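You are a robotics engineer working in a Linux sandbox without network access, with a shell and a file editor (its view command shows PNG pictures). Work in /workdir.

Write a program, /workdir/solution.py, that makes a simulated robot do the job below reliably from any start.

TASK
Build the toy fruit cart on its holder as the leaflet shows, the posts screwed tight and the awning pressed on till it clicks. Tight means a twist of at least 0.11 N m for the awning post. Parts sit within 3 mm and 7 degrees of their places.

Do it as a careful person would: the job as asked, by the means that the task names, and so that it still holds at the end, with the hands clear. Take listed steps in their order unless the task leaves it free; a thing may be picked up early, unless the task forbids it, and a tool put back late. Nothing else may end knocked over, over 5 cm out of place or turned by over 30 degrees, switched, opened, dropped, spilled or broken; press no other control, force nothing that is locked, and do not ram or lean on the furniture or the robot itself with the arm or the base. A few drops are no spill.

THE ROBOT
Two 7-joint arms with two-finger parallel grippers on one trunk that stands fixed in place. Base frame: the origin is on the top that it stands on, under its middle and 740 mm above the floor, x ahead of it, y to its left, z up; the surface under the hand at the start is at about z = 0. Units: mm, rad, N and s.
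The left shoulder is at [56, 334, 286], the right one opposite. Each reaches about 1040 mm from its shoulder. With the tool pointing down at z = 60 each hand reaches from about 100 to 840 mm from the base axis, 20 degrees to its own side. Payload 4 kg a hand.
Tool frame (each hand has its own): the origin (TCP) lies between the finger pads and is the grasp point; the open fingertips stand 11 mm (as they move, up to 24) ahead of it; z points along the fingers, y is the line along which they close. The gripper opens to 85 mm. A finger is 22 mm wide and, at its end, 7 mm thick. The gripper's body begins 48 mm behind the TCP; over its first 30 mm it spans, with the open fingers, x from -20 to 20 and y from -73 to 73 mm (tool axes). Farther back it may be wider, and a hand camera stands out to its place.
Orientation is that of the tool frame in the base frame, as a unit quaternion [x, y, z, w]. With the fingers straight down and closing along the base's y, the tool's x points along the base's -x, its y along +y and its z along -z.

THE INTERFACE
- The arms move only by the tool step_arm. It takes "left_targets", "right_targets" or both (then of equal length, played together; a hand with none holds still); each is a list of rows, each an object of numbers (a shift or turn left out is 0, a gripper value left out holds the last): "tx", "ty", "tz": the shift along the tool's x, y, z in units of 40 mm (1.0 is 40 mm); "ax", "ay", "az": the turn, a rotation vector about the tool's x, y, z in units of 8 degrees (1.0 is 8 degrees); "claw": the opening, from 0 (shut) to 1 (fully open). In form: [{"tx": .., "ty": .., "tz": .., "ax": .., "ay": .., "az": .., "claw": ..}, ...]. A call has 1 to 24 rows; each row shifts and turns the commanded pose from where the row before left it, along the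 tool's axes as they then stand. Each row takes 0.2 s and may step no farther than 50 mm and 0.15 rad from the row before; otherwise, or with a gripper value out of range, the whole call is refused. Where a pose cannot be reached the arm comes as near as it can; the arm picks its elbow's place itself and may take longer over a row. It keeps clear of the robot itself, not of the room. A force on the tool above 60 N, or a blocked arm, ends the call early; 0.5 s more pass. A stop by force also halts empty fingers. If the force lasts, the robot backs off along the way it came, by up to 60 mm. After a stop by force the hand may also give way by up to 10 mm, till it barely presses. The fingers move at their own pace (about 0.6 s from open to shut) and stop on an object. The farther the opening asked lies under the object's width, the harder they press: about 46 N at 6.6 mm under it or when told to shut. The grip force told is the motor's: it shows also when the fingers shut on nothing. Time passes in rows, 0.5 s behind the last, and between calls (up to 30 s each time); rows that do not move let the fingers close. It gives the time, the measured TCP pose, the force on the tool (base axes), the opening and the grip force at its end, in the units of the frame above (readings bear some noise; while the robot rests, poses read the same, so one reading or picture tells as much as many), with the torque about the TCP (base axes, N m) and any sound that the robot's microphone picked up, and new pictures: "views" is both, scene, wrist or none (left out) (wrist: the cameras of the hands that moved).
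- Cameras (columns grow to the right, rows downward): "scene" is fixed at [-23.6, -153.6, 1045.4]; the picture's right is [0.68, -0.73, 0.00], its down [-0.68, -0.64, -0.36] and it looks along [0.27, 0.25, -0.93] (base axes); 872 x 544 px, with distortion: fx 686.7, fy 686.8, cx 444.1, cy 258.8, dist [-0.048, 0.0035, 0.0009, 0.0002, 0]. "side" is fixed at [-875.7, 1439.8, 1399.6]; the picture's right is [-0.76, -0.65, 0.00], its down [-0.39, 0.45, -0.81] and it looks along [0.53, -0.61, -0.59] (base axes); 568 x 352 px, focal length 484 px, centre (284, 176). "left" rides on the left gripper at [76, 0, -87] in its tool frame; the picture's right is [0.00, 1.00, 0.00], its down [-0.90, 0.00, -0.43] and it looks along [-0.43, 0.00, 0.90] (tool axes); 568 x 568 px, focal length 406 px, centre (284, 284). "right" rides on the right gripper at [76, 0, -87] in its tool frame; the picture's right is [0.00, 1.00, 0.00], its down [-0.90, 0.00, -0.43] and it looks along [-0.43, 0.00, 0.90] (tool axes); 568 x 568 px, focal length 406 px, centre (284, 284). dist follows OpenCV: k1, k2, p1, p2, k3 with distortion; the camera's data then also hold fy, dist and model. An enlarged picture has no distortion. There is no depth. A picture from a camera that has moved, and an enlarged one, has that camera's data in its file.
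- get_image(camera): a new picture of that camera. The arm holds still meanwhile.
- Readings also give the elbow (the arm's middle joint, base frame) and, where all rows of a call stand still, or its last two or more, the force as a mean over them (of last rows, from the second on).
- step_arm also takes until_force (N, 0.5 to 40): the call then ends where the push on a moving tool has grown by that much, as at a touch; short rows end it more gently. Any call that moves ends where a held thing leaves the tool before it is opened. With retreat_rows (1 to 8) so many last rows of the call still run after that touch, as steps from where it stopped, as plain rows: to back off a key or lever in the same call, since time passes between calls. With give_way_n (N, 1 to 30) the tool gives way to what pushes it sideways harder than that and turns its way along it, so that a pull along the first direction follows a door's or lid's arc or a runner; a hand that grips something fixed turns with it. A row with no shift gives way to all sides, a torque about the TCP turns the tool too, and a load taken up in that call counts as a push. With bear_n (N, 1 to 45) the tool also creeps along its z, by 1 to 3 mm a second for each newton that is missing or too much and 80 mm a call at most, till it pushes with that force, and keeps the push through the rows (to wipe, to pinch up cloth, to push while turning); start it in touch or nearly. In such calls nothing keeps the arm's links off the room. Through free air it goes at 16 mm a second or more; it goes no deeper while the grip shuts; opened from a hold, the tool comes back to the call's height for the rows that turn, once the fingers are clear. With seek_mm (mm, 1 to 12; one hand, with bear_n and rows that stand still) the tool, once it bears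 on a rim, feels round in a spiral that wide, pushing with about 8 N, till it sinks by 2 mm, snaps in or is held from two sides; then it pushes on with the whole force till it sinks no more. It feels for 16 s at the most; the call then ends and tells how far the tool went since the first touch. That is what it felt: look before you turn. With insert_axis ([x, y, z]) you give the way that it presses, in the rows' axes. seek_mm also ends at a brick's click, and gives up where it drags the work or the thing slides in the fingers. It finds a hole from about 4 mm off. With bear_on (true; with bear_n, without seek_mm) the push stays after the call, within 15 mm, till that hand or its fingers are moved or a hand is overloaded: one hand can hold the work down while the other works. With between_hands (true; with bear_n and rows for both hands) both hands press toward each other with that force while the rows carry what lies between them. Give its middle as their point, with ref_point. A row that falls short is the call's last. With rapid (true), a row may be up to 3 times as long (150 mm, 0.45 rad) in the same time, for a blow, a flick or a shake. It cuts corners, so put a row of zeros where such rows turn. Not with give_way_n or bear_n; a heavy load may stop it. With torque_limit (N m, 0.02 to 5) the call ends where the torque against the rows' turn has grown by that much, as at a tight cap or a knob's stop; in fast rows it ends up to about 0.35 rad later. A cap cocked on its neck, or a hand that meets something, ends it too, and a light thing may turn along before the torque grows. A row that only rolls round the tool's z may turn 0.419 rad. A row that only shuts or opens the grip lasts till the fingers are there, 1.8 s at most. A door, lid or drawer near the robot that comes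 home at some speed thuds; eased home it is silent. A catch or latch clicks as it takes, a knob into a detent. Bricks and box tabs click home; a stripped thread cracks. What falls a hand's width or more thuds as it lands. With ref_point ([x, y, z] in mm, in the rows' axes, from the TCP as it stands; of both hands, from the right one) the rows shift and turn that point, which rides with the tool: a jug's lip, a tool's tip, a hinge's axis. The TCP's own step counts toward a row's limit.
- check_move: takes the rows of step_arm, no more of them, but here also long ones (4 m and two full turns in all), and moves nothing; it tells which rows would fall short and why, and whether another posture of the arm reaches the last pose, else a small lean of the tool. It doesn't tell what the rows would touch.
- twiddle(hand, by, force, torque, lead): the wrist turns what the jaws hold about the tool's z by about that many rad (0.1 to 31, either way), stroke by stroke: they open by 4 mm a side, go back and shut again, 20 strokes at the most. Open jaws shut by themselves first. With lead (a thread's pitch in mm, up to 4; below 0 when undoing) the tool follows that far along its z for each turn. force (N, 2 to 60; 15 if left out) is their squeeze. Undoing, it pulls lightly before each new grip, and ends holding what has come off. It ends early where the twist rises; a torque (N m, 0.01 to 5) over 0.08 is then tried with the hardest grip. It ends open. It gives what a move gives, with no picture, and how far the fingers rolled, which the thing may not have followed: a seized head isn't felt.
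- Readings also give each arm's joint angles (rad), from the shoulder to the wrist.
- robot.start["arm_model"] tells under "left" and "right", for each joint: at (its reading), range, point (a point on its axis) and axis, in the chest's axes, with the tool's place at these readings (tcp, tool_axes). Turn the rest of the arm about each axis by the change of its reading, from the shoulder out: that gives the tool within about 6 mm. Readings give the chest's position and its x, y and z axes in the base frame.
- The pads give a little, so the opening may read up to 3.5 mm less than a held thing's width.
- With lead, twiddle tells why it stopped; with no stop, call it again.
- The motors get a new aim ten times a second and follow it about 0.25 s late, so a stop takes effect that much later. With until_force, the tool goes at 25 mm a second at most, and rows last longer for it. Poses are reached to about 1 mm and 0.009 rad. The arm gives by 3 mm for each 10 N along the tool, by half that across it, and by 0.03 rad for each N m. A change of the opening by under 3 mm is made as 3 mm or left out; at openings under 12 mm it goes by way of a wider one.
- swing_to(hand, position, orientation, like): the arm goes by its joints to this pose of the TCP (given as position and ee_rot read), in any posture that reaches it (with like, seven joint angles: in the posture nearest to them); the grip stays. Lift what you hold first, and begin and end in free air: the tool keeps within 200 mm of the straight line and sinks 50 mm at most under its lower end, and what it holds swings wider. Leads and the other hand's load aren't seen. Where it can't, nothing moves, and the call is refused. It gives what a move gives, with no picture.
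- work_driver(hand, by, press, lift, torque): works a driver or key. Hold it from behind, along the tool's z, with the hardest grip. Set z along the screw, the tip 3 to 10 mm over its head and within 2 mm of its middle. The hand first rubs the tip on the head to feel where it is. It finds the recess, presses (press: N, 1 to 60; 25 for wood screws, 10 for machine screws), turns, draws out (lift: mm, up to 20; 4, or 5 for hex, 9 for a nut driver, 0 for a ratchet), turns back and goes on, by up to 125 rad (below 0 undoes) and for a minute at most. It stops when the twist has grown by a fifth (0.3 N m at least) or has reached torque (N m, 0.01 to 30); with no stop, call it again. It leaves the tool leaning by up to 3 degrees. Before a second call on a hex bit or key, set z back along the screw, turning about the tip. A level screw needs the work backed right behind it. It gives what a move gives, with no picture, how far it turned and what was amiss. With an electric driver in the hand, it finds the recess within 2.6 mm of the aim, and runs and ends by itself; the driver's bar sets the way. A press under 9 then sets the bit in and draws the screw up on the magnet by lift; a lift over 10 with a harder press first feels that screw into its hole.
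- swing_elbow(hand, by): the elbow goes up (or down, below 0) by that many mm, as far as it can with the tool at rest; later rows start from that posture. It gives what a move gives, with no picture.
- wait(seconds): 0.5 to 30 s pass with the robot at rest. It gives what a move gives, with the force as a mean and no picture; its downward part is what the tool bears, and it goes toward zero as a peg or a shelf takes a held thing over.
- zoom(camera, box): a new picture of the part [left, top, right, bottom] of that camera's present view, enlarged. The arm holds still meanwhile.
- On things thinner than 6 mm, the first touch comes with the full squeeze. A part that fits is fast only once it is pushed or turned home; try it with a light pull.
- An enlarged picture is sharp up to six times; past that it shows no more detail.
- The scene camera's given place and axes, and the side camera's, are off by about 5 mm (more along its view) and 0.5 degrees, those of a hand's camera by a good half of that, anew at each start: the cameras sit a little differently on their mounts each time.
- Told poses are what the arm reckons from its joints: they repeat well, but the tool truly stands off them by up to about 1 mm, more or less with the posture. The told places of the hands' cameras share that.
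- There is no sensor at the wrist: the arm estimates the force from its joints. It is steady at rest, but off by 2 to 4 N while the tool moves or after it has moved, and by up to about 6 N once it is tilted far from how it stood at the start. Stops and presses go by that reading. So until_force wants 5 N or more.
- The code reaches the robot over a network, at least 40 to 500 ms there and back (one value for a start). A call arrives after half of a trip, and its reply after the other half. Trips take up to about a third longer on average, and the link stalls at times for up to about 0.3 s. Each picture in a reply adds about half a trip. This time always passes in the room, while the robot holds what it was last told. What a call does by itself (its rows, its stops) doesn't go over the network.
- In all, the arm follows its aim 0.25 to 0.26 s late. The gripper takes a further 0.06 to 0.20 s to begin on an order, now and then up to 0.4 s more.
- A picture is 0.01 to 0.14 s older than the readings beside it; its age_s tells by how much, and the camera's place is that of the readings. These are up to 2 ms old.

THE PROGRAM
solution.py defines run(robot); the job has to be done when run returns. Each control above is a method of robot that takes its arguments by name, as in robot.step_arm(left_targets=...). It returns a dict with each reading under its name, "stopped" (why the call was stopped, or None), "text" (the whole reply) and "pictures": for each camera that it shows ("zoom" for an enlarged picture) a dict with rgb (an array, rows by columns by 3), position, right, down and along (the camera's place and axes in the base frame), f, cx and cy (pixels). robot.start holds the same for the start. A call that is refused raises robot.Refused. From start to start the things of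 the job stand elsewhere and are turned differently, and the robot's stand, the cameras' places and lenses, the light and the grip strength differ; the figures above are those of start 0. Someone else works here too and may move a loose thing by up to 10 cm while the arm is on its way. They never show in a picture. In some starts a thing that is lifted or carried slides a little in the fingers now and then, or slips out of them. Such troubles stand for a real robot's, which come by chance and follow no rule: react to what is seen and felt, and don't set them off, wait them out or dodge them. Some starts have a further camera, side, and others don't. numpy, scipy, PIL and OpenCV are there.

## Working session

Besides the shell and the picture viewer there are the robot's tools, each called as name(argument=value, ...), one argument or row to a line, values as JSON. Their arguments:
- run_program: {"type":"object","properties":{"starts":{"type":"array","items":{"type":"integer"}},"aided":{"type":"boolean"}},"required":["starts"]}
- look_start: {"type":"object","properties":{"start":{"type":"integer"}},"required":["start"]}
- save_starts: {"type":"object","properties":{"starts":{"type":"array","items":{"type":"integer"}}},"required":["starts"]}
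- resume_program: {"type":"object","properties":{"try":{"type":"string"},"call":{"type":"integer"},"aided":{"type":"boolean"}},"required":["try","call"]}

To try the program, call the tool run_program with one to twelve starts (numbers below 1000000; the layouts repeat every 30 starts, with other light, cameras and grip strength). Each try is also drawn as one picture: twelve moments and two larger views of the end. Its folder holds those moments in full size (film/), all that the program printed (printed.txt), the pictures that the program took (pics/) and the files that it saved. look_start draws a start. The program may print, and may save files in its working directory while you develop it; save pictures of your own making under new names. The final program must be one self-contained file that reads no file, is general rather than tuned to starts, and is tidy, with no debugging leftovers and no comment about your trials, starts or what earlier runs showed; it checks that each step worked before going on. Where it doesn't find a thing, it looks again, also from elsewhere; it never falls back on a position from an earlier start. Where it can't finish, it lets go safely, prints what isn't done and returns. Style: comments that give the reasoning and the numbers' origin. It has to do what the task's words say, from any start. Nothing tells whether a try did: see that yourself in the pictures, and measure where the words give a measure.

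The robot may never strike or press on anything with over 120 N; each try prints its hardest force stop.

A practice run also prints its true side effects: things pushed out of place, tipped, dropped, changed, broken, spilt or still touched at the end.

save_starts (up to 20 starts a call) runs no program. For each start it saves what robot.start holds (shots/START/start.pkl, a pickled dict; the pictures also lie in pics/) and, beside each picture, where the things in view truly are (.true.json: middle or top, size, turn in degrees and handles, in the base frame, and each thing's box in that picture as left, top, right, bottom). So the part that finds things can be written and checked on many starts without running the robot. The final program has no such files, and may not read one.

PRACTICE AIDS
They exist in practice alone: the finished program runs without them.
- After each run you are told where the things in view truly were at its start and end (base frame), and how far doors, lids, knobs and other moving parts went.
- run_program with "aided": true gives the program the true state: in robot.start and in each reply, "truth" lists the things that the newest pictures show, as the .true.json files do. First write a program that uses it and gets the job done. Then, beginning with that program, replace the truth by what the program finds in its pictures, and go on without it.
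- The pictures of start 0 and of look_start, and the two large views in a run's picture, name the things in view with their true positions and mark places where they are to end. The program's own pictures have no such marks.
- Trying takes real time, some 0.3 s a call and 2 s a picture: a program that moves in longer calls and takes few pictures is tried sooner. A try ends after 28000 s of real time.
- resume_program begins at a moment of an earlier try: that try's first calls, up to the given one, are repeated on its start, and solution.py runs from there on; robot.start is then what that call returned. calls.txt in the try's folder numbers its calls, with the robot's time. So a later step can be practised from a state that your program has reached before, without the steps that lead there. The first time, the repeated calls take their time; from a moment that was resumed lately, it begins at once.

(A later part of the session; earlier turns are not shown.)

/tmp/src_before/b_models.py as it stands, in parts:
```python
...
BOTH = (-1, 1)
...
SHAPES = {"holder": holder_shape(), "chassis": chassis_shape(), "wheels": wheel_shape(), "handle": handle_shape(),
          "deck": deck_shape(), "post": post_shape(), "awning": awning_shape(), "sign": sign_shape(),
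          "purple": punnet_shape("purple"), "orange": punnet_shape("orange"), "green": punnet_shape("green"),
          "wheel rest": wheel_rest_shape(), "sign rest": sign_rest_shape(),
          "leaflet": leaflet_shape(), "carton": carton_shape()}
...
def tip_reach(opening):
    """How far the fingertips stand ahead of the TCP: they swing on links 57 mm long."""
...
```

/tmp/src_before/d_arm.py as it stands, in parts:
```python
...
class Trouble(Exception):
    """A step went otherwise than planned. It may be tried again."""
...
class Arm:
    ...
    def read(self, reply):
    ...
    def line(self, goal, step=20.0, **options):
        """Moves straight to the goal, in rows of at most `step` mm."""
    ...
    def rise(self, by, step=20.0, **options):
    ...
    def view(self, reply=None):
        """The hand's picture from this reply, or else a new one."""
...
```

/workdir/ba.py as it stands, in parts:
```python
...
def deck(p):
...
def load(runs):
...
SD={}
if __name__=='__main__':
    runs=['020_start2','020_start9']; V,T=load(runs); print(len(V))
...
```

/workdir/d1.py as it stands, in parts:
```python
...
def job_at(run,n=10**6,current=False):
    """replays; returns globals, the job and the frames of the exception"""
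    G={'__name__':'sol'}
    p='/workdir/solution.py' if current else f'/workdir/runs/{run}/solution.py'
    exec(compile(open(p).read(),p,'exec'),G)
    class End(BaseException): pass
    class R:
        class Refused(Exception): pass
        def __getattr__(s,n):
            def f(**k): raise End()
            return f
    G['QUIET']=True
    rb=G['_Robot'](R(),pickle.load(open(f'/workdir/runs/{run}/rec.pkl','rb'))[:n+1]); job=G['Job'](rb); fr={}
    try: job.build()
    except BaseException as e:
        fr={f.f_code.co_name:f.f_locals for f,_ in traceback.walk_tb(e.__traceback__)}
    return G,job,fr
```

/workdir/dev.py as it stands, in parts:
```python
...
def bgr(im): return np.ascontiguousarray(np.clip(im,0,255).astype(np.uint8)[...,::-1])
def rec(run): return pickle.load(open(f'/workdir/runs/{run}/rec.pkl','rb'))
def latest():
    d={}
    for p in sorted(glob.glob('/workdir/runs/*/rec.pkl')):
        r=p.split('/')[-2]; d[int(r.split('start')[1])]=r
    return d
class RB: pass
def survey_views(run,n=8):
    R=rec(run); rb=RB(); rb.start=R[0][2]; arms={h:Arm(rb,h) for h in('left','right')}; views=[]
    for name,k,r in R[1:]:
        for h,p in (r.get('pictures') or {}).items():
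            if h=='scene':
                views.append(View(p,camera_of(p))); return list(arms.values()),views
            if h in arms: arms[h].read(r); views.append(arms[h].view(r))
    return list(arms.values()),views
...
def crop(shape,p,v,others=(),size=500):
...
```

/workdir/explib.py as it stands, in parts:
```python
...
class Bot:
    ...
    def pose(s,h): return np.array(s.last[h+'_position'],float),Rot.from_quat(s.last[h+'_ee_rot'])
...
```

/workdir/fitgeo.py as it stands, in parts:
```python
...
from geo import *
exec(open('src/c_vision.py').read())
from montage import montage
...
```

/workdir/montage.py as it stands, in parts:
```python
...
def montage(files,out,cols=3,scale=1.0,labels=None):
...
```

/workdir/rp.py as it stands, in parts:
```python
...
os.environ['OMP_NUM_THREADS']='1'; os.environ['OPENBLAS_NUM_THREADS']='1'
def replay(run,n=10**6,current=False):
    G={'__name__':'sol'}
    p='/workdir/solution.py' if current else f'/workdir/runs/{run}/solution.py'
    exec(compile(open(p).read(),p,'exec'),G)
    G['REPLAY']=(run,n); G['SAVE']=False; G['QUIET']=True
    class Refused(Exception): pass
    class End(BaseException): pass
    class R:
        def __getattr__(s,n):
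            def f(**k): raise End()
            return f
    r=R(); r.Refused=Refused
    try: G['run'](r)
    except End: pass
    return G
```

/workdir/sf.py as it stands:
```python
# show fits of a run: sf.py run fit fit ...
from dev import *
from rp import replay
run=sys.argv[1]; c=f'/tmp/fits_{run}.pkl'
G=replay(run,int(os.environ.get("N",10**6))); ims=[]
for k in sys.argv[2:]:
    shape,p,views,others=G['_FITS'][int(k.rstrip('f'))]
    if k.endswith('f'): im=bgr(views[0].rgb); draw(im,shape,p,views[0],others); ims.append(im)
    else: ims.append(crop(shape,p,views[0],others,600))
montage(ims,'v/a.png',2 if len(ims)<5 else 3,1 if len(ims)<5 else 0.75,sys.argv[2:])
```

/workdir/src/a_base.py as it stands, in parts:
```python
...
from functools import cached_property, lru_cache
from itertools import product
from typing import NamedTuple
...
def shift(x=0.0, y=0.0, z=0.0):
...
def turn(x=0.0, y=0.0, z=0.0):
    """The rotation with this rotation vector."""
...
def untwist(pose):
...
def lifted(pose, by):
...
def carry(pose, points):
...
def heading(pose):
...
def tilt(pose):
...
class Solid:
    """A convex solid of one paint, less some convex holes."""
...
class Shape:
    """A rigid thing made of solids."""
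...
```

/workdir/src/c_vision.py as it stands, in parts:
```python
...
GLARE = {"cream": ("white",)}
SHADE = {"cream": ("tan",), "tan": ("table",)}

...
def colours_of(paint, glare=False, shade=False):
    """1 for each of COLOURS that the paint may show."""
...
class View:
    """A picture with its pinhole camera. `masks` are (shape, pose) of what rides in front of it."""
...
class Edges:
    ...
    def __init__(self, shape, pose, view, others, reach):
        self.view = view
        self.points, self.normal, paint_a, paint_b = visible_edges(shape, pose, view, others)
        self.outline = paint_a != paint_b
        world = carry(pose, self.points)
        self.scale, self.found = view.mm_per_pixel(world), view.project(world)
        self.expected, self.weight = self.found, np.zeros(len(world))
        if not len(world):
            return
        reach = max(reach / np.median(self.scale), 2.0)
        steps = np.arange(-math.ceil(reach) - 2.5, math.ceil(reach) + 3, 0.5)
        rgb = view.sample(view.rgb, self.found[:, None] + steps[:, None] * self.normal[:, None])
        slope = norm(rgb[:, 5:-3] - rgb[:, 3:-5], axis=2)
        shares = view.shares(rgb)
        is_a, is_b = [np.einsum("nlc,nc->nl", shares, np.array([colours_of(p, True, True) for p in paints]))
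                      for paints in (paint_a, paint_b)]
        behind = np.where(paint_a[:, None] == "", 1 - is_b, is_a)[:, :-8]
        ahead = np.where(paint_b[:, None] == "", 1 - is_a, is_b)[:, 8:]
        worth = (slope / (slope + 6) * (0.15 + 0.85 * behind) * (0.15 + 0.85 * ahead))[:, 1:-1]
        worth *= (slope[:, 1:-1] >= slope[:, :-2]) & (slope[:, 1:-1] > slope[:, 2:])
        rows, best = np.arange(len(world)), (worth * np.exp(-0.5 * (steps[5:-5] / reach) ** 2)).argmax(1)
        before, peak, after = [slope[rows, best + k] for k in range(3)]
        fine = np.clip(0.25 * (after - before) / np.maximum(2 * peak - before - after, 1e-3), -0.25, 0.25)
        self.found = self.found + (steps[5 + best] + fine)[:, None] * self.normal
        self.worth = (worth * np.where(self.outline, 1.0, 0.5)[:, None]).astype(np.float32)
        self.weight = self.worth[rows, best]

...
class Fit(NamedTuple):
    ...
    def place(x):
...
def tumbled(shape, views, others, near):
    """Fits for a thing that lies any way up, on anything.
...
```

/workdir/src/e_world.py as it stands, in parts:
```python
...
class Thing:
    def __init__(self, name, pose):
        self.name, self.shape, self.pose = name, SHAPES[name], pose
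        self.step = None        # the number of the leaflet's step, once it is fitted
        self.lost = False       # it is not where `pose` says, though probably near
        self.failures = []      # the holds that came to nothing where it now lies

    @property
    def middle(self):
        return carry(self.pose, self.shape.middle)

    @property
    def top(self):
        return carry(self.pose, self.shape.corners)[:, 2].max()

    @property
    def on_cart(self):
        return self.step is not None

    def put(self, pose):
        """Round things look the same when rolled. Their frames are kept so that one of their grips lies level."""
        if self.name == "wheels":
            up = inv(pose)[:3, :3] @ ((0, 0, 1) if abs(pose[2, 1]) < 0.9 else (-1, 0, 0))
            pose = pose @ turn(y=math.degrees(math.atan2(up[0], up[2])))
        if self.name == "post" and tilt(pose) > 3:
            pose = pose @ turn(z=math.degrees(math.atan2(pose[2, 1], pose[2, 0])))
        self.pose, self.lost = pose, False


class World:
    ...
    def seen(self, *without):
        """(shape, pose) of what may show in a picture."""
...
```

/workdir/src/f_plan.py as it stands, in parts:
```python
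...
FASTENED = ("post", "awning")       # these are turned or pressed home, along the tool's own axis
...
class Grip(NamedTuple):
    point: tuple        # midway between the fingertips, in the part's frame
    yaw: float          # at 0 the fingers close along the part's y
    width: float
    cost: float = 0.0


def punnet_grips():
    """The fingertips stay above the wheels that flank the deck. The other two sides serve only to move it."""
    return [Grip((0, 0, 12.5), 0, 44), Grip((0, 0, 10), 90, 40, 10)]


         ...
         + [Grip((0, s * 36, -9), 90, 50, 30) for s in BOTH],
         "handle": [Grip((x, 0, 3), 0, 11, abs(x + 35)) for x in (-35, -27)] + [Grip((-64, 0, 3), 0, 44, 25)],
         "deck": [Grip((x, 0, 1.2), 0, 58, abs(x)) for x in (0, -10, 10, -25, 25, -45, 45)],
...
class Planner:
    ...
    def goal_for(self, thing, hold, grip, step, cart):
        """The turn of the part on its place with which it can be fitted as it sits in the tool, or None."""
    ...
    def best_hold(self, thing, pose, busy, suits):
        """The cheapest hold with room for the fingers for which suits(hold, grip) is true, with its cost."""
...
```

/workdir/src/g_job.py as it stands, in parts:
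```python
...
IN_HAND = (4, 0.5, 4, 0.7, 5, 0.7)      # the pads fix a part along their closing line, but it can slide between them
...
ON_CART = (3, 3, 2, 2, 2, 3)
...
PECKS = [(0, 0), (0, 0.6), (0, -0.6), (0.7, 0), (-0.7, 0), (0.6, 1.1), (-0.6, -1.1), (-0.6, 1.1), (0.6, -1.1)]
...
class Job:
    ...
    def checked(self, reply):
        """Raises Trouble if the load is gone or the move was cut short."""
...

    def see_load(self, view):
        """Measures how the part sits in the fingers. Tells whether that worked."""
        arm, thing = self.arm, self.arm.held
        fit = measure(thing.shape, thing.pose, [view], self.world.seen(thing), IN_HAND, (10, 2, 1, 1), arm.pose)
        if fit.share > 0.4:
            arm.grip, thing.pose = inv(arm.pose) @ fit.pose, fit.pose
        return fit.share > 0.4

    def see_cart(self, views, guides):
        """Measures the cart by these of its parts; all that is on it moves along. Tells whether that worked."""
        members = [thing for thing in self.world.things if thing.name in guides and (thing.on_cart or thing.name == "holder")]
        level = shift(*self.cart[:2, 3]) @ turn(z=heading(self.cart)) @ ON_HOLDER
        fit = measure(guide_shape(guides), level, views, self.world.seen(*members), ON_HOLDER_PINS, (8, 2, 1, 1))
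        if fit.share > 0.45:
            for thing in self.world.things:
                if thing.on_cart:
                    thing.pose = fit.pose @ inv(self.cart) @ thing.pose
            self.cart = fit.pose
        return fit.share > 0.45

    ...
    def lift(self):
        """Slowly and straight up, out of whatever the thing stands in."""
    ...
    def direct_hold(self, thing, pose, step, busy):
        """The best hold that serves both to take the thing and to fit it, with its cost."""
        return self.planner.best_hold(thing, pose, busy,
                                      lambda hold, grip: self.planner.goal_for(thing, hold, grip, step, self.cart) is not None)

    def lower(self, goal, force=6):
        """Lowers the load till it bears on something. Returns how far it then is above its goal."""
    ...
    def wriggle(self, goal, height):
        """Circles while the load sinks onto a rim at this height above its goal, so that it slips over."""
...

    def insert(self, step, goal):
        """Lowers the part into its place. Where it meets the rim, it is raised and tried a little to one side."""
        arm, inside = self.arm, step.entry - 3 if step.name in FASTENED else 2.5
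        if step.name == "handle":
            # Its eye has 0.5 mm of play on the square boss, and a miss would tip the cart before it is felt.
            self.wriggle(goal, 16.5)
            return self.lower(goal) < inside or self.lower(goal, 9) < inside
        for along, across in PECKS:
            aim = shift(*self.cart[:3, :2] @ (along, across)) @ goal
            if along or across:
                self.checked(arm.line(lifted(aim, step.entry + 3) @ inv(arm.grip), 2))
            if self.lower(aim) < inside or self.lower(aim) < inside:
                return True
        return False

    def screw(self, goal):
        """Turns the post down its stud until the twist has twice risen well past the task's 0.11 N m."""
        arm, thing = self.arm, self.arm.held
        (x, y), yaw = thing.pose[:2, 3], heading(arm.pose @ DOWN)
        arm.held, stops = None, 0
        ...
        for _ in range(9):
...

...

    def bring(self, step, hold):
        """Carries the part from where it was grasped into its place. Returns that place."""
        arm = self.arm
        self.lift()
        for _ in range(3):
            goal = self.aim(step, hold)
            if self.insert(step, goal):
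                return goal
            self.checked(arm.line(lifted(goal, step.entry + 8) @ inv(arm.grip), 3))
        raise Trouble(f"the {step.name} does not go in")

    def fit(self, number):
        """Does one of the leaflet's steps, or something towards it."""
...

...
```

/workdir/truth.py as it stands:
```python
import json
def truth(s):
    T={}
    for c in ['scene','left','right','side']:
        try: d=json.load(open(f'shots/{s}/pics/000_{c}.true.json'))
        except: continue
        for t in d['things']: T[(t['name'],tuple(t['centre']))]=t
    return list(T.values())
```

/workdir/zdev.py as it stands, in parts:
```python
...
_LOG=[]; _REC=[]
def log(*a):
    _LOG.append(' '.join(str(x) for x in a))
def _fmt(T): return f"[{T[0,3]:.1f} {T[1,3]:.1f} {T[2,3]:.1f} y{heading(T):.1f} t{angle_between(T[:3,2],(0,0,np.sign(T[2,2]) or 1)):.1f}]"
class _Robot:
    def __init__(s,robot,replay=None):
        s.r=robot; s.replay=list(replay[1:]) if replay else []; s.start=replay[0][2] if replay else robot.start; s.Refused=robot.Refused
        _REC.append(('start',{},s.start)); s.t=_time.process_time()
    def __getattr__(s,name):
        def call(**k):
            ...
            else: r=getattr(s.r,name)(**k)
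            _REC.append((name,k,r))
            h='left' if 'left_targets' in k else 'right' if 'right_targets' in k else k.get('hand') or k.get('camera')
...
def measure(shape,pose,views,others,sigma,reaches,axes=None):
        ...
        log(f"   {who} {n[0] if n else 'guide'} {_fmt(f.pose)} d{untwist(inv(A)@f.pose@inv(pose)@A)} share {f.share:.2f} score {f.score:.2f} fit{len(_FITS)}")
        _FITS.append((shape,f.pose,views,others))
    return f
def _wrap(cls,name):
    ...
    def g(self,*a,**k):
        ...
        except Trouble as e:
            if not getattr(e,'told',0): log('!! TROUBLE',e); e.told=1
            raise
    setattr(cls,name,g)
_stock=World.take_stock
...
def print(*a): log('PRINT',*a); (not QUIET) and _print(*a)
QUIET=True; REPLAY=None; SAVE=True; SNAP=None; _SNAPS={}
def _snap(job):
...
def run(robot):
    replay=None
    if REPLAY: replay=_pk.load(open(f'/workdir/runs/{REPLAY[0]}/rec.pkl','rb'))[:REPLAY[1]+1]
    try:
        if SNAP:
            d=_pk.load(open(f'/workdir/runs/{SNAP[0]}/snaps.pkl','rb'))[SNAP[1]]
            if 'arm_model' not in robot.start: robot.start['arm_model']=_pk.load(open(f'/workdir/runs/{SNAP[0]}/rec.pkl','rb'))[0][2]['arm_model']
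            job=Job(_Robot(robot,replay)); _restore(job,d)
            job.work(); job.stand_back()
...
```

View /workdir/v/b.png

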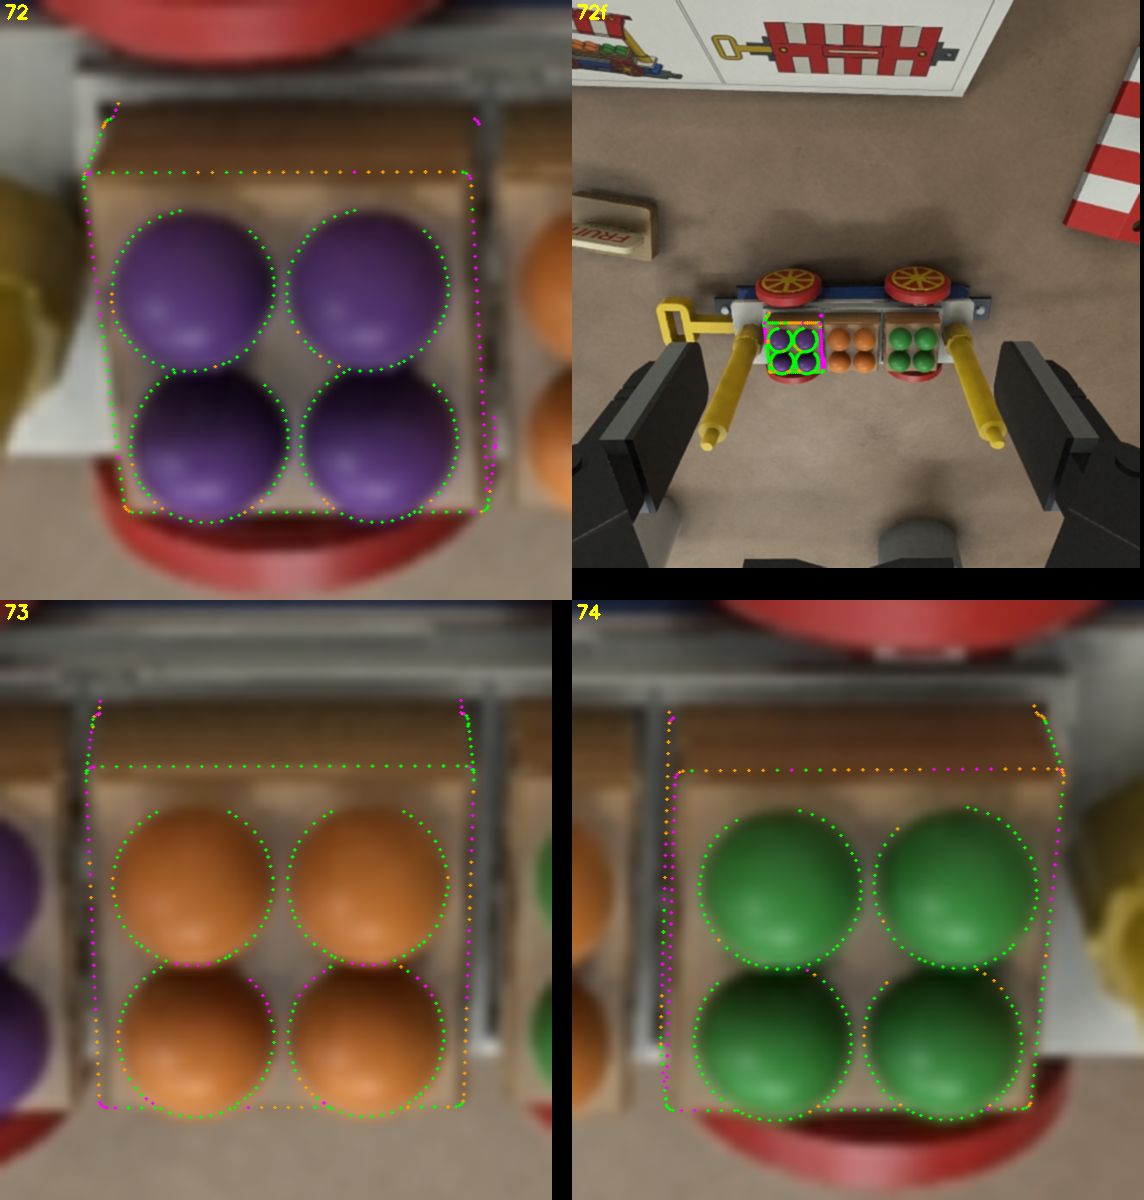

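View /workdir/v/a.png

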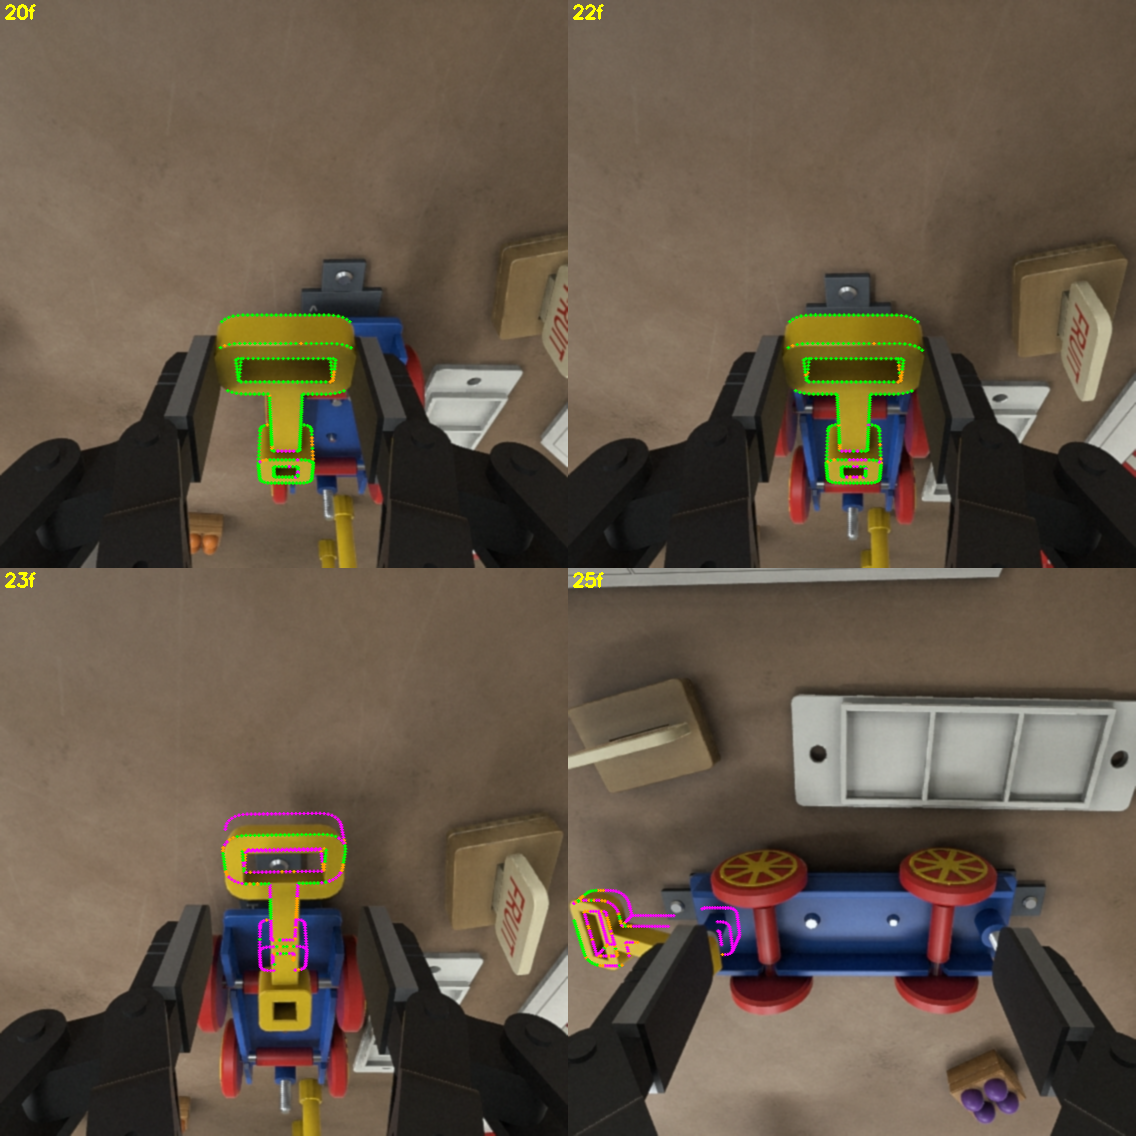

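```bash
cd /workdir && ls runs/026_start3/pics | head -30 | tr '\n' ' '; python3 - <<'E'
import pickle,cv2,numpy as np,glob
R=pickle.load(open('runs/026_start3/rec.pkl','rb'))
L=[(i,c,p) for i,(n,k,r) in enumerate(R) for c,p in (r.get('pictures') or {}).items()]
print([(i,c) for i,c,p in L][:16]); print(L[5][2].keys())
fs=sorted(glob.glob('runs/026_start3/pics/*.png')); print(len(fs),len(L))
for i,c,p in L[4:7]:
    print(i,c,[f for f in fs if (im:=cv2.imread(f)).shape==p['rgb'].shape and np.abs(im[...,::-1].astype(int)-p['rgb']).max()==0])
E
ls -la runs/026_start1 runs/026_start1/pics | head -20
```

```text
000_left.json 000_left.png 000_right.json 000_right.png 000_scene.json 000_scene.png 000_side.json 000_side.png 004_left.json 004_left.png 005_left.json 005_left.png 007_left.json 007_left.png 008_left.json 008_left.png 016_right.json 016_right.png 017_right.json 017_right.png 019_right.json 019_right.png 020_right.json 020_right.png 025_scene.json 025_scene.png 028_left.json 028_left.png 031_left.json 031_left.png [(0, 'scene'), (0, 'right'), (0, 'left'), (0, 'side'), (3, 'left'), (4, 'left'), (5, 'left'), (6, 'left'), (11, 'right'), (12, 'right'), (13, 'right'), (14, 'right'), (17, 'scene'), (19, 'left'), (21, 'left'), (23, 'left')]
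dict_keys(['position', 'right', 'down', 'along', 'f', 'cx', 'cy', 'age_s', 'rgb'])
33 33
3 left ['runs/026_start3/pics/004_left.png']
4 left ['runs/026_start3/pics/005_left.png']
5 left ['runs/026_start3/pics/007_left.png']
runs/026_start1:
total 1624
drwxr-xr-x  4 agent agent    4096 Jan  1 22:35 .
drwxr-xr-x 50 agent agent    4096 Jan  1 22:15 ..
-rw-r--r--  1 agent agent    8769 Jan  1  1970 calls.txt
drwxr-xr-x  2 agent agent    4096 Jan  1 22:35 film
-rw-r--r--  1 agent agent 1515822 Jan  1  1970 film.png
drwxr-xr-x  2 agent agent   20480 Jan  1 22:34 pics
-rw-r--r--  1 agent agent       0 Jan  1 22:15 printed.txt
-rw-r--r--  1 agent agent   96844 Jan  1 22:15 solution.py

runs/026_start1/pics:
total 85188
drwxr-xr-x 2 agent agent  20480 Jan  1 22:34 .
drwxr-xr-x 4 agent agent   4096 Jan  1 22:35 ..
-rw-r--r-- 1 agent agent    193 Jan  1  1970 000_left.json
-rw-r--r-- 1 agent agent 461585 Jan  1  1970 000_left.png
-rw-r--r-- 1 agent agent    194 Jan  1  1970 000_right.json
-rw-r--r-- 1 agent agent 457710 Jan  1  1970 000_right.png
-rw-r--r-- 1 agent agent    271 Jan  1  1970 000_scene.json
```

```bash
cd /workdir && cat > recs.py <<'E'
import pickle,glob,cv2,os
def rec(run,n=10**6):
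    d=f'/workdir/runs/{run}'; R=pickle.load(open(d+'/rec.pkl','rb'))
    L=[(i,c,p) for i,(_,k,r) in enumerate(R) if i for c,p in (r.get('pictures') or {}).items()]
    fs=sorted(glob.glob(d+'/pics/*.png'),key=lambda f:int(os.path.basename(f).split('_')[0]))[-len(L):]
    for (i,c,p),f in zip(L,fs):
        if 'rgb' not in p and i<=n:
            assert f.endswith(c+'.png'),(f,c,i); p['rgb']=cv2.imread(f)[...,::-1].copy()
    return R[:n+1]
E
python3 - <<'E'
s=open('zdev.py').read()
s=s.replace("_REC.append((name,k,r))","_REC.append((name,k,{**r,'pictures':{c:{a:b for a,b in p.items() if a!='rgb'} for c,p in (r.get('pictures') or {}).items()}}))")
s=s.replace("_REC.append(('start',{},s.start))","_REC.append(('start',{},{**s.start,'pictures':{}}))")
s=s.replace("_FITS.append((shape,f.pose,views,others))","_FITS.append(None if SAVE else (shape,f.pose,views,others) if KEEP is None or len(_FITS) in KEEP else None)")
s=s.replace("QUIET=True; REPLAY=None;","QUIET=True; KEEP=None; REPLAY=None;")
s=s.replace("    if REPLAY: replay=_pk.load(open(f'/workdir/runs/{REPLAY[0]}/rec.pkl','rb'))[:REPLAY[1]+1]","    if REPLAY:\n        import sys; sys.path.insert(0,'/workdir'); import recs; replay=recs.rec(*REPLAY)")
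s=s.replace("if 'arm_model' not in robot.start: robot.start['arm_model']=_pk.load(open(f'/workdir/runs/{SNAP[0]}/rec.pkl','rb'))[0][2]['arm_model']\n","pass\n")
s=s.replace("            if not getattr(e,'told',0): log('!! TROUBLE',e); e.told=1\n","            if not getattr(e,'told',0): log('!! TROUBLE',e); e.told=1\n            if 'cannot be found' in str(e): raise RuntimeError('dev stop')\n")
s=s.replace("def log(*a):\n    _LOG.append(' '.join(str(x) for x in a))","def log(*a):\n    _LOG.append(' '.join(str(x) for x in a))\n    if SAVE:\n        with open('log.txt','a') as f: f.write(_LOG[-1]+'\\n')")
open('zdev.py','w').write(s)
s=open('dev.py').read().replace("def rec(run): return pickle.load(open(f'/workdir/runs/{run}/rec.pkl','rb'))","from recs import rec"); open('dev.py','w').write(s)
s=open('d1.py').read().replace("pickle.load(open(f'/workdir/runs/{run}/rec.pkl','rb'))[:n+1]","__import__('recs').rec(run,n)").replace("G['QUIET']=True","G['QUIET']=True; G['SAVE']=False"); open('d1.py','w').write(s)
s=open('rp.py').read().replace("def replay(run,n=10**6,current=False):","def replay(run,n=10**6,current=False,keep=None):").replace("G['QUIET']=True","G['QUIET']=True; G['KEEP']=keep"); open('rp.py','w').write(s)
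s=open('sf.py').read().replace('int(os.environ.get("N",10**6)))','int(os.environ.get("N",10**6)),keep=[int(k.rstrip("f")) for k in sys.argv[2:]])'); open('sf.py','w').write(s)

p='src/c_vision.py'; s=open(p).read()
s=s.replace('SHADE = {"cream": ("tan",), "tan": ("table",)}','SHADE = {"cream": ("tan",), "tan": ("table",), "crate": ("table",), "white": ("grey",)}')
old=s[s.index('        is_a, is_b = [np.einsum'):s.index('        worth = (slope / (slope + 6)')]
new='''
        def like(paints, other):
            """How like these paints the colours are; where there is none, how unlike the other side's."""
            own, rest = [np.einsum("nlc,nc->nl", shares, np.array([colours_of(name, True, shade) for name in names]))
                         for names, shade in ((paints, True), (other, False))]
            return np.where(paints[:, None] == "", 1 - rest, own)

        behind, ahead = like(paint_a, paint_b)[:, :-8], like(paint_b, paint_a)[:, 8:]
'''
s=s.replace(old,new); open(p,'w').write(s)
E
cat s2.py; cat > refit.py <<'E'
# re-measure recorded fits with the current code: refit.py run N fit fit ...
from dev import *
from rp import replay
def conv(G,shape):
    for k,v in G['SHAPES'].items():
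        if v is shape: return SHAPES[k]
    return Shape(*[Solid(s.corners,s.paint,[h.corners for h in s.holes]) for s in shape.solids],spacing=shape.spacing)
def convv(G,v):
    w=View(dict(rgb=v.rgb,f=v.f,cx=v.centre[0],cy=v.centre[1]),v.camera,[(conv(G,s),p) for s,p in v.masks]); w.rgb=v.rgb; w.table=v.table; return w
def get(run,n,ks):
    c=f'/tmp/rf_{run}_{n}_{"_".join(map(str,ks))}.pkl'
    if not os.path.exists(c):
        G=replay(run,n,keep=ks); nm=lambda sh:([k for k,v in G['SHAPES'].items() if v is sh] or [[(s.corners,s.paint,[h.corners for h in s.holes]) for s in sh.solids]+[sh.spacing]])[0]
        pickle.dump([(nm(sh),p,[(v.rgb,v.f,v.centre,v.camera,v.table,[(nm(s),q) for s,q in v.masks]) for v in vs],[(nm(s),q) for s,q in o]) for sh,p,vs,o in [G['_FITS'][k] for k in ks]],open(c,'wb'))
    mk=lambda d:SHAPES[d] if isinstance(d,str) else Shape(*[Solid(*s) for s in d[:-1]],spacing=d[-1])
    out=[]
    for sh,p,vs,o in pickle.load(open(c,'rb')):
        V=[]
        for rgb,f,ce,cam,table,m in vs:
            w=View(dict(rgb=rgb,f=f,cx=ce[0],cy=ce[1]),cam,[(mk(s),q) for s,q in m]); w.rgb=rgb; w.table=table; V.append(w)
        out.append((mk(sh),p,V,[(mk(s),q) for s,q in o]))
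    return out
if __name__=='__main__':
    ks=[int(k) for k in sys.argv[3:]]
    for k,(sh,p,V,o) in zip(ks,get(sys.argv[1],int(sys.argv[2]),ks)):
        f=measure(sh,p,V,o,ON_CART,(4,2,1)); print(k,f.pose[:3,3],'tilt',round(tilt(f.pose),1),'share',round(f.share,2),'score',round(f.score,2))
E
python3 refit.py 026_start0 224 71 72 73 74 75 79; python3 refit.py 025_start2 38 10 12 13 15 18 19 20 21 22 2>&1 | tail -9
```

```text
from dev import *
import dev; dev.DEBUG=bool(os.environ.get("D"))
L=latest()
for s in (map(int,sys.argv[1:]) if sys.argv[1:] else sorted(L)):
    t0=time.time(); arms,views=survey_views(L[s])
    W=World(arms); W.find_table(views); miss=W.take_stock(views); T=tthings(s)
    txt=''
    for t in W.things:
        tt=[P for n,P in T if n==t.name]
        if tt:
            e=min([(norm(P[:2,3]-t.pose[:2,3]),(heading(t.pose)-heading(P)+45)%90-45 if t.name!='post' else 0) for P in tt])
            if e[0]>8 or abs(e[1])>3 or t.name=="leaflet": txt+=f' {t.name} e{e[0]:.0f}/{e[1]:.0f}'
        elif t.name!='holder': txt+=f' {t.name}@{t.pose[:2,3].round()}{heading(t.pose):.0f}'
    print(s,W.low,W.high,'absent',[n for n in INVENTORY if not W.named(n)],'missing',miss,txt,f'{time.time()-t0:.0f}s')
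71 [345.03  79.54  16.38] tilt 0.2 share 0.69 score 0.22
72 [344.94 122.89  42.83] tilt 0.5 share 0.66 score 0.37
73 [345.52  79.96  42.63] tilt 0.1 share 0.62 score 0.35
74 [346.24  35.27  42.82] tilt 0.3 share 0.69 score 0.33
75 [342.1  121.22  42.05] tilt 8.9 share 0.45 score 0.18
79 [345.1  123.21  42.29] tilt 0.2 share 0.67 score 0.38
EXC TypeError("argument of type 'function' is not iterable")
Traceback (most recent call last):
  File "/workdir/refit.py", line 25, in <module>
    for k,(sh,p,V,o) in zip(ks,get(sys.argv[1],int(sys.argv[2]),ks)):
                               ~~~^^^^^^^^^^^^^^^^^^^^^^^^^^^^^^^^^
  File "/workdir/refit.py", line 14, in get
    pickle.dump([(nm(sh),p,[(v.rgb,v.f,v.centre,v.camera,v.table,[(nm(s),q) for s,q in v.masks]) for v in vs],[(nm(s),q) for s,q in o]) for sh,p,vs,o in [G['_FITS'][k] for k in ks]],open(c,'wb'))
                                                                                                                                                          ~~~~~~~~~~^^^
IndexError: list index out of range
```

```bash
cd /workdir && python3 - <<'E'
s=open('dev.py').read()
s=s.replace("R=rec(run); rb=RB()","R=rec(run,20); rb=RB()").replace("r=p.split('/')[-2]; d[int(r.split('start')[1])]=r","r=p.split('/')[-2]\n        if 'SNAP=(' not in open(p.replace('rec.pkl','solution.py')).read(): d[int(r.split('start')[1])]=r")
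open('dev.py','w').write(s)
E
(python3 s2.py 0 2 3 4 5 & python3 s2.py 6 7 9 11 27; wait) 2>&1 | cut -c1-220
```

```text
6 [ -60. -660.] [740. 560.] absent [] missing []  leaflet e1/-0 carton@[645. 423.]92 12s
7 [ -60. -560.] [730. 650.] absent ['carton'] missing []  leaflet e3/0 green e9/0 12s
9 [ -70. -560.] [720. 650.] absent [] missing []  leaflet e3/-0 10s
11 [ -60. -550.] [730. 650.] absent [] missing []  leaflet e2/-0 carton@[638. 516.]90 11s
27 [-150. -460.] [640. 780.] absent [] missing []  leaflet e4/-0 carton@[556. 649.]93 wheel rest e23/0 10s
0 [ -50. -510.] [740. 700.] absent ['carton'] missing []  leaflet e0/-0 green e10/0 12s
2 [ -50. -560.] [740. 650.] absent [] missing []  leaflet e5/0 carton@[653. 516.]92 11s
3 [ -70. -690.] [680. 550.] absent [] missing []  leaflet e2/-0 12s
4 [ -60. -560.] [740. 660.] absent ['carton'] missing []  leaflet e1/0 11s
5 [-100. -600.] [690. 620.] absent [] missing []  leaflet e3/-0 purple e4/3 orange e14/-3 carton e17/0 11s
```

```bash
cd /workdir && python3 - <<'E'
p='src/g_job.py'; s=open(p).read()
def swap(a,b,new):
    global s
    i=s.index(a); j=s.index(b,i) if b else len(s)
    s=s[:i]+new+s[j:]
swap('    def see_load(self','    def see_cart(','''    def see_load(self, view):
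        """Measures how the part sits in the fingers; it may have swung round between the pads. Tells whether that worked."""
        arm, thing = self.arm, self.arm.held
        pads = arm.pose @ shift(z=tip_reach(arm.held_width) - 6)

        def swung(angle):
            pose = pads @ turn(y=angle) @ inv(pads) @ thing.pose
            return measure(thing.shape, pose, [view], self.world.seen(thing), IN_HAND, (10, 2, 1, 1), arm.pose)

        fit = swung(0)
        if fit.share < 0.6:
            others = [swung(s * angle) for s in BOTH for angle in (12, 25, 40, 55, 70)]
            fit = max([fit] + [other for other in others if other.share > 0.6], key=lambda fit: fit.score)
        if fit.share > 0.4:
            arm.grip, thing.pose = inv(arm.pose) @ fit.pose, fit.pose
        return fit.share > 0.4

''')
swap('    def insert(self','    def screw(','''    def went_along(self, goal, slack):
        """Has the load come down to this pose? One that catches at an end swings in the fingers before it is felt."""
        self.see_load(self.arm.view())
        off = untwist(inv(goal) @ self.arm.held.pose)
        return off[2] < slack + 1.5 and norm(off[3:5]) < 4

    def insert(self, step, goal, pecks):
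        """Lowers the part into its place. Where it meets the rim, it is raised and tried a little to one side."""
        arm, slack = self.arm, step.entry - 3 if step.name in FASTENED else 2.5
        short = step.entry - 9 if step.name == "handle" else 0      # the handle goes over the stud first
        for count, peck in zip(range(5), pecks):
            aim = shift(*self.cart[:3, :2] @ peck) @ goal
            if count or any(peck):
                self.checked(arm.line(lifted(aim, step.entry + 3) @ inv(arm.grip), 2))
            # The force reading is noisy, so that one stop alone proves nothing.
            if any(self.lower(lifted(aim, short)) < slack for _ in range(2)):
                break
        else:
            return False
        if short and self.went_along(lifted(aim, short - 2.5), slack):
            # Its eye has 0.5 mm of play on the square boss, and a miss would tip the cart before it is felt.
            self.wriggle(aim, 16.5)
            if not any(self.lower(aim, force) < slack for force in (6, 9)):
                return False
        return self.went_along(goal, slack)

''')
swap('    def bring(self','    def fit(','''    def bring(self, step, hold):
        """Carries the part from where it was grasped into its place. Returns that place."""
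        arm, pecks = self.arm, cycle(PECKS)
        self.lift()
        for _ in range(4):
            goal = self.aim(step, hold)
            if self.insert(step, goal, pecks):
                return goal
            self.checked(arm.rise(goal[2, 3] + step.entry + 12 - min(arm.held.bottom, goal[2, 3]), 3))
        raise Trouble(f"the {step.name} does not go in")

''')
s=s.replace('''            self.checked(arm.rise(goal[2, 3] + step.entry + 12 - min(arm.held.bottom, goal[2, 3]), 3))
''','''            level = carry(goal, arm.held.shape.corners)[:, 2].min() + step.entry + 8
            self.checked(arm.rise(max(level - arm.held.bottom, 5), 3))
''')
s=s.replace('''        return self.planner.best_hold(thing, pose, busy,
                                      lambda hold, grip: self.planner.goal_for(thing, hold, grip, step, self.cart) is not None)''','''        return self.planner.best_hold(thing, pose, busy, lambda hold, grip: hold.grip.steady
                                      and self.planner.goal_for(thing, hold, grip, step, self.cart) is not None)''')
open(p,'w').write(s)
p='src/e_world.py'; s=open(p).read()
s=s.replace('''    @property
    def on_cart(self):''','''    @property
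    def bottom(self):
        return carry(self.pose, self.shape.corners)[:, 2].min()

    @property
    def on_cart(self):''')
open(p,'w').write(s)
p='src/f_plan.py'; s=open(p).read()
s=s.replace("    cost: float = 0.0\n","    cost: float = 0.0\n    steady: bool = True     # enough to fit the part with; else it serves only to move it\n")
s=s.replace('''    """The fingertips stay above the wheels that flank the deck. The other two sides serve only to move it."""
    return [Grip((0, 0, 12.5), 0, 44), Grip((0, 0, 10), 90, 40, 10)]''','''    """The fingertips stay above the wheels that flank the deck."""
    return [Grip((0, 0, 12.5), 0, 44), Grip((0, 0, 10), 90, 40, 10, False)]''')
s=s.replace("[Grip((-64, 0, 3), 0, 44, 25)]","[Grip((-64, 0, 3), 0, 44, 25, False)]")
open(p,'w').write(s)
p='src/a_base.py'; s=open(p).read()
s=s.replace("from itertools import product","from itertools import cycle, product"); open(p,'w').write(s)
E
cat > t1.py <<'E'
from refit import *
(sh,p,V,o),(_,p2,V2,_)=get('026_start6',106,[27,23])
ims=[]
for f in tumbled(sh,V,o,carry(p,sh.middle)): print(f.pose[:3,3],heading(f.pose),tilt(f.pose),f.share,f.score)
f=max(tumbled(sh,V,o,carry(p,sh.middle)),key=lambda f:f.score)
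montage([crop(sh,f.pose,v,o,500) for v in V],'v/a.png',3,0.8,list('abc'))
E
python3 t1.py; grep -A12 "find_again handle" runs/026_start6/log.txt | grep "tumbled\|find_near" | tail -6 | cut -c1-150; grep -B1 -A8 "TROUBLE the handle cannot" runs/026_start6/log.txt | cut -c1-150 | head -0; awk '/^#/{n=substr($1,2)+0} n>161 && n<215 && !/^#/' runs/026_start6/log.txt | cut -c1-150 | head -40
```

```text
[349.11   9.69  50.15] -92.3410441530478 36.65002850935172 0.4069767441860465 0.14440832755864416
[342.79  13.64  59.86] -92.67525266510415 143.4130494357735 0.4044776119402985 0.1478221790110308
[344.46  75.23  35.39] 88.11301830816925 129.71961249661504 0.1893939393939394 0.0803703555933813
[352.23  72.02  28.7 ] 88.99084464456543 50.59961682094612 0.20300751879699247 0.08159857450136088
[377.13  48.95  54.27] 19.330013423871808 52.234841813365925 0.06690140845070422 0.031839937195191646
== find_near handle[344.6 9.6 23.4 y-91.5 t2.7] 
   tumbled handle [350.1 74.6 32.9 y77.4 t84.3] d[-1.84 -0.58  1.24 -1.95  3.18 -3.54] share 0.19 score 0.07 fit51
   tumbled handle [367.0 71.0 30.5 y76.1 t87.4] d[-0.   -0.6  -0.68 -3.73 -4.96 -2.96] share 0.17 score 0.07 fit52
   tumbled handle [352.9 9.0 50.0 y-101.6 t85.4] d[ -0.22  -1.5   -0.76 -11.08  -5.77   0.27] share 0.20 score 0.07 fit53
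   tumbled handle [337.5 13.6 57.6 y-98.8 t90.0] d[ -2.52   0.96   7.18 -10.52  -1.23   1.7 ] share 0.27 score 0.10 fit54
   tumbled handle [347.9 50.4 73.8 y40.6 t79.3] d[-4.39  0.63  2.26 -1.12  8.03 -1.02] share 0.16 score 0.08 fit55
   tumbled handle [350.1 74.6 32.9 y77.4 t84.3] d[-1.84 -0.58  1.24 -1.95  3.18 -3.54] share 0.19 score 0.07 fit51
   tumbled handle [367.0 71.0 30.5 y76.1 t87.4] d[-0.   -0.6  -0.68 -3.73 -4.96 -2.96] share 0.17 score 0.07 fit52
   tumbled handle [352.9 9.0 50.0 y-101.6 t85.4] d[ -0.22  -1.5   -0.76 -11.08  -5.77   0.27] share 0.20 score 0.07 fit53
   tumbled handle [337.5 13.6 57.6 y-98.8 t90.0] d[ -2.52   0.96   7.18 -10.52  -1.23   1.7 ] share 0.27 score 0.10 fit54
   tumbled handle [347.9 50.4 73.8 y40.6 t79.3] d[-4.39  0.63  2.26 -1.12  8.03 -1.02] share 0.16 score 0.08 fit55
== find_near handle[344.6 9.6 23.4 y-91.5 t2.7] 
   tumbled handle [348.8 75.0 33.3 y78.7 t87.1] d[-2.44 -0.15  2.16 -1.23  1.96 -2.51] share 0.20 score 0.08 fit56
   tumbled handle [366.8 71.3 30.9 y77.4 t85.8] d[ 0.39 -0.56  0.09 -3.51 -4.82 -2.36] share 0.20 score 0.08 fit57
   tumbled handle [353.7 8.9 47.6 y-100.4 t87.0] d[-0.05 -1.02 -1.19 -8.52 -2.9  -0.13] share 0.19 score 0.07 fit58
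   tumbled handle [337.6 13.5 56.1 y-98.3 t88.4] d[-2.7   1.64  8.38 -7.3  -1.71  1.51] share 0.29 score 0.10 fit59
   tumbled handle [345.4 49.7 75.5 y56.2 t85.9] d[-3.54 -0.09  4.86 -0.41  3.04 -5.56] share 0.11 score 0.04 fit60
== find_near handle[344.6 9.6 23.4 y-91.5 t2.7] 
   tumbled handle [353.9 16.7 60.9 y-81.3 t71.6] d[ 0.82  1.14 -0.88  1.08 -7.94  3.22] share 0.28 score 0.09 fit61
   tumbled handle [339.2 11.6 55.6 y-83.4 t77.8] d[ 0.62  0.88 -1.7   1.14 -1.43 -2.97] share 0.24 score 0.09 fit62
   tumbled handle [328.9 70.9 30.8 y101.5 t83.1] d[-0.23  2.38  2.91  8.7   6.26 -1.43] share 0.15 score 0.06 fit63
   tumbled handle [345.1 74.1 29.3 y100.4 t79.2] d[ 1.17  1.82 -0.71  9.17  2.39 -0.57] share 0.15 score 0.06 fit64
   tumbled handle [340.0 59.3 74.1 y120.9 t82.9] d[ 1.16 -1.13  5.39 -4.66  1.96  3.56] share 0.06 score 0.04 fit65
== find_near handle[344.6 9.6 23.4 y-91.5 t2.7] 
   tumbled handle [347.4 9.6 50.2 y-91.4 t21.1] d[ -0.64  -0.54   4.67   4.86  27.47 -10.33] share 0.64 score 0.22 fit66
   tumbled handle [342.8 13.9 61.4 y-92.9 t32.4] d[-0.43 -1.23  2.7   4.37 10.12 -4.85] share 0.40 score 0.16 fit67
   tumbled handle [345.0 75.0 35.5 y87.3 t48.9] d[ 0.77 -1.46  2.04  1.33 -7.13  2.52] share 0.19 score 0.08 fit68
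   tumbled handle [352.9 71.2 28.0 y87.1 t48.3] d[-1.57 -0.82  4.22  1.61 -6.55  2.04] share 0.19 score 0.08 fit69
   tumbled handle [378.3 50.0 53.7 y19.3 t50.3] d[ 1.61  0.39 -4.23 -0.56 -7.77  2.32] share 0.07 score 0.04 fit70
== inspect
   see_cart guide [344.7 -69.8 16.9 y-91.3 t0.3] d[-0.03 -0.26  0.94 -0.02 -0.29  0.02] share 0.56 score 0.20 fit71
   sits_right chassis [344.7 -69.9 17.0 y-91.3 t0.3] d[ 0.   -0.04  0.02 -0.   -0.01  0.01] share 0.53 score 0.20 fit72
   sits_right wheels [343.1 -120.3 30.9 y89.5 t0.3] d[-0.46 -0.48 -0.02 -0.13  0.55  0.75] share 0.64 score 0.25 fit73
   sits_right wheels [344.4 -20.3 31.0 y89.3 t0.4] d[-1.31 -0.47  0.1  -0.25  0.05  0.57] share 0.68 score 0.27 fit74
== fit 3
== take handle[347.4 9.6 50.2 y-91.4 t21.1] left lean-16 flip180 ((-35, 0, 3), 0, 11) o25
   sight handle [346.4 9.4 51.1 y-91.5 t19.9] d[ 0.11 -0.15  0.93  0.14  7.29 -2.74] share 0.88 score 0.37 fit75
== aim handle left lean-16 flip180 ((-35, 0, 3), 0, 11) o25
   see_load handle [381.9 9.6 78.2 y-91.6 t0.3] d[-0.15 -0.5  -0.   -0.3  -0.2   0.5 ] share 0.96 score 0.42 fit76
   see_cart guide [343.7 -69.1 16.3 y-91.1 t0.5] d[-0.87  0.75  0.33 -0.19  0.41  0.2 ] share 0.77 score 0.29 fit77
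   see_load handle [345.6 10.7 63.7 y-91.2 t0.7] d[-0.29 -0.32 -0.02 -0.14  0.04  0.26] share 0.97 score 0.44 fit78
== insert handle 
== wriggle  
```

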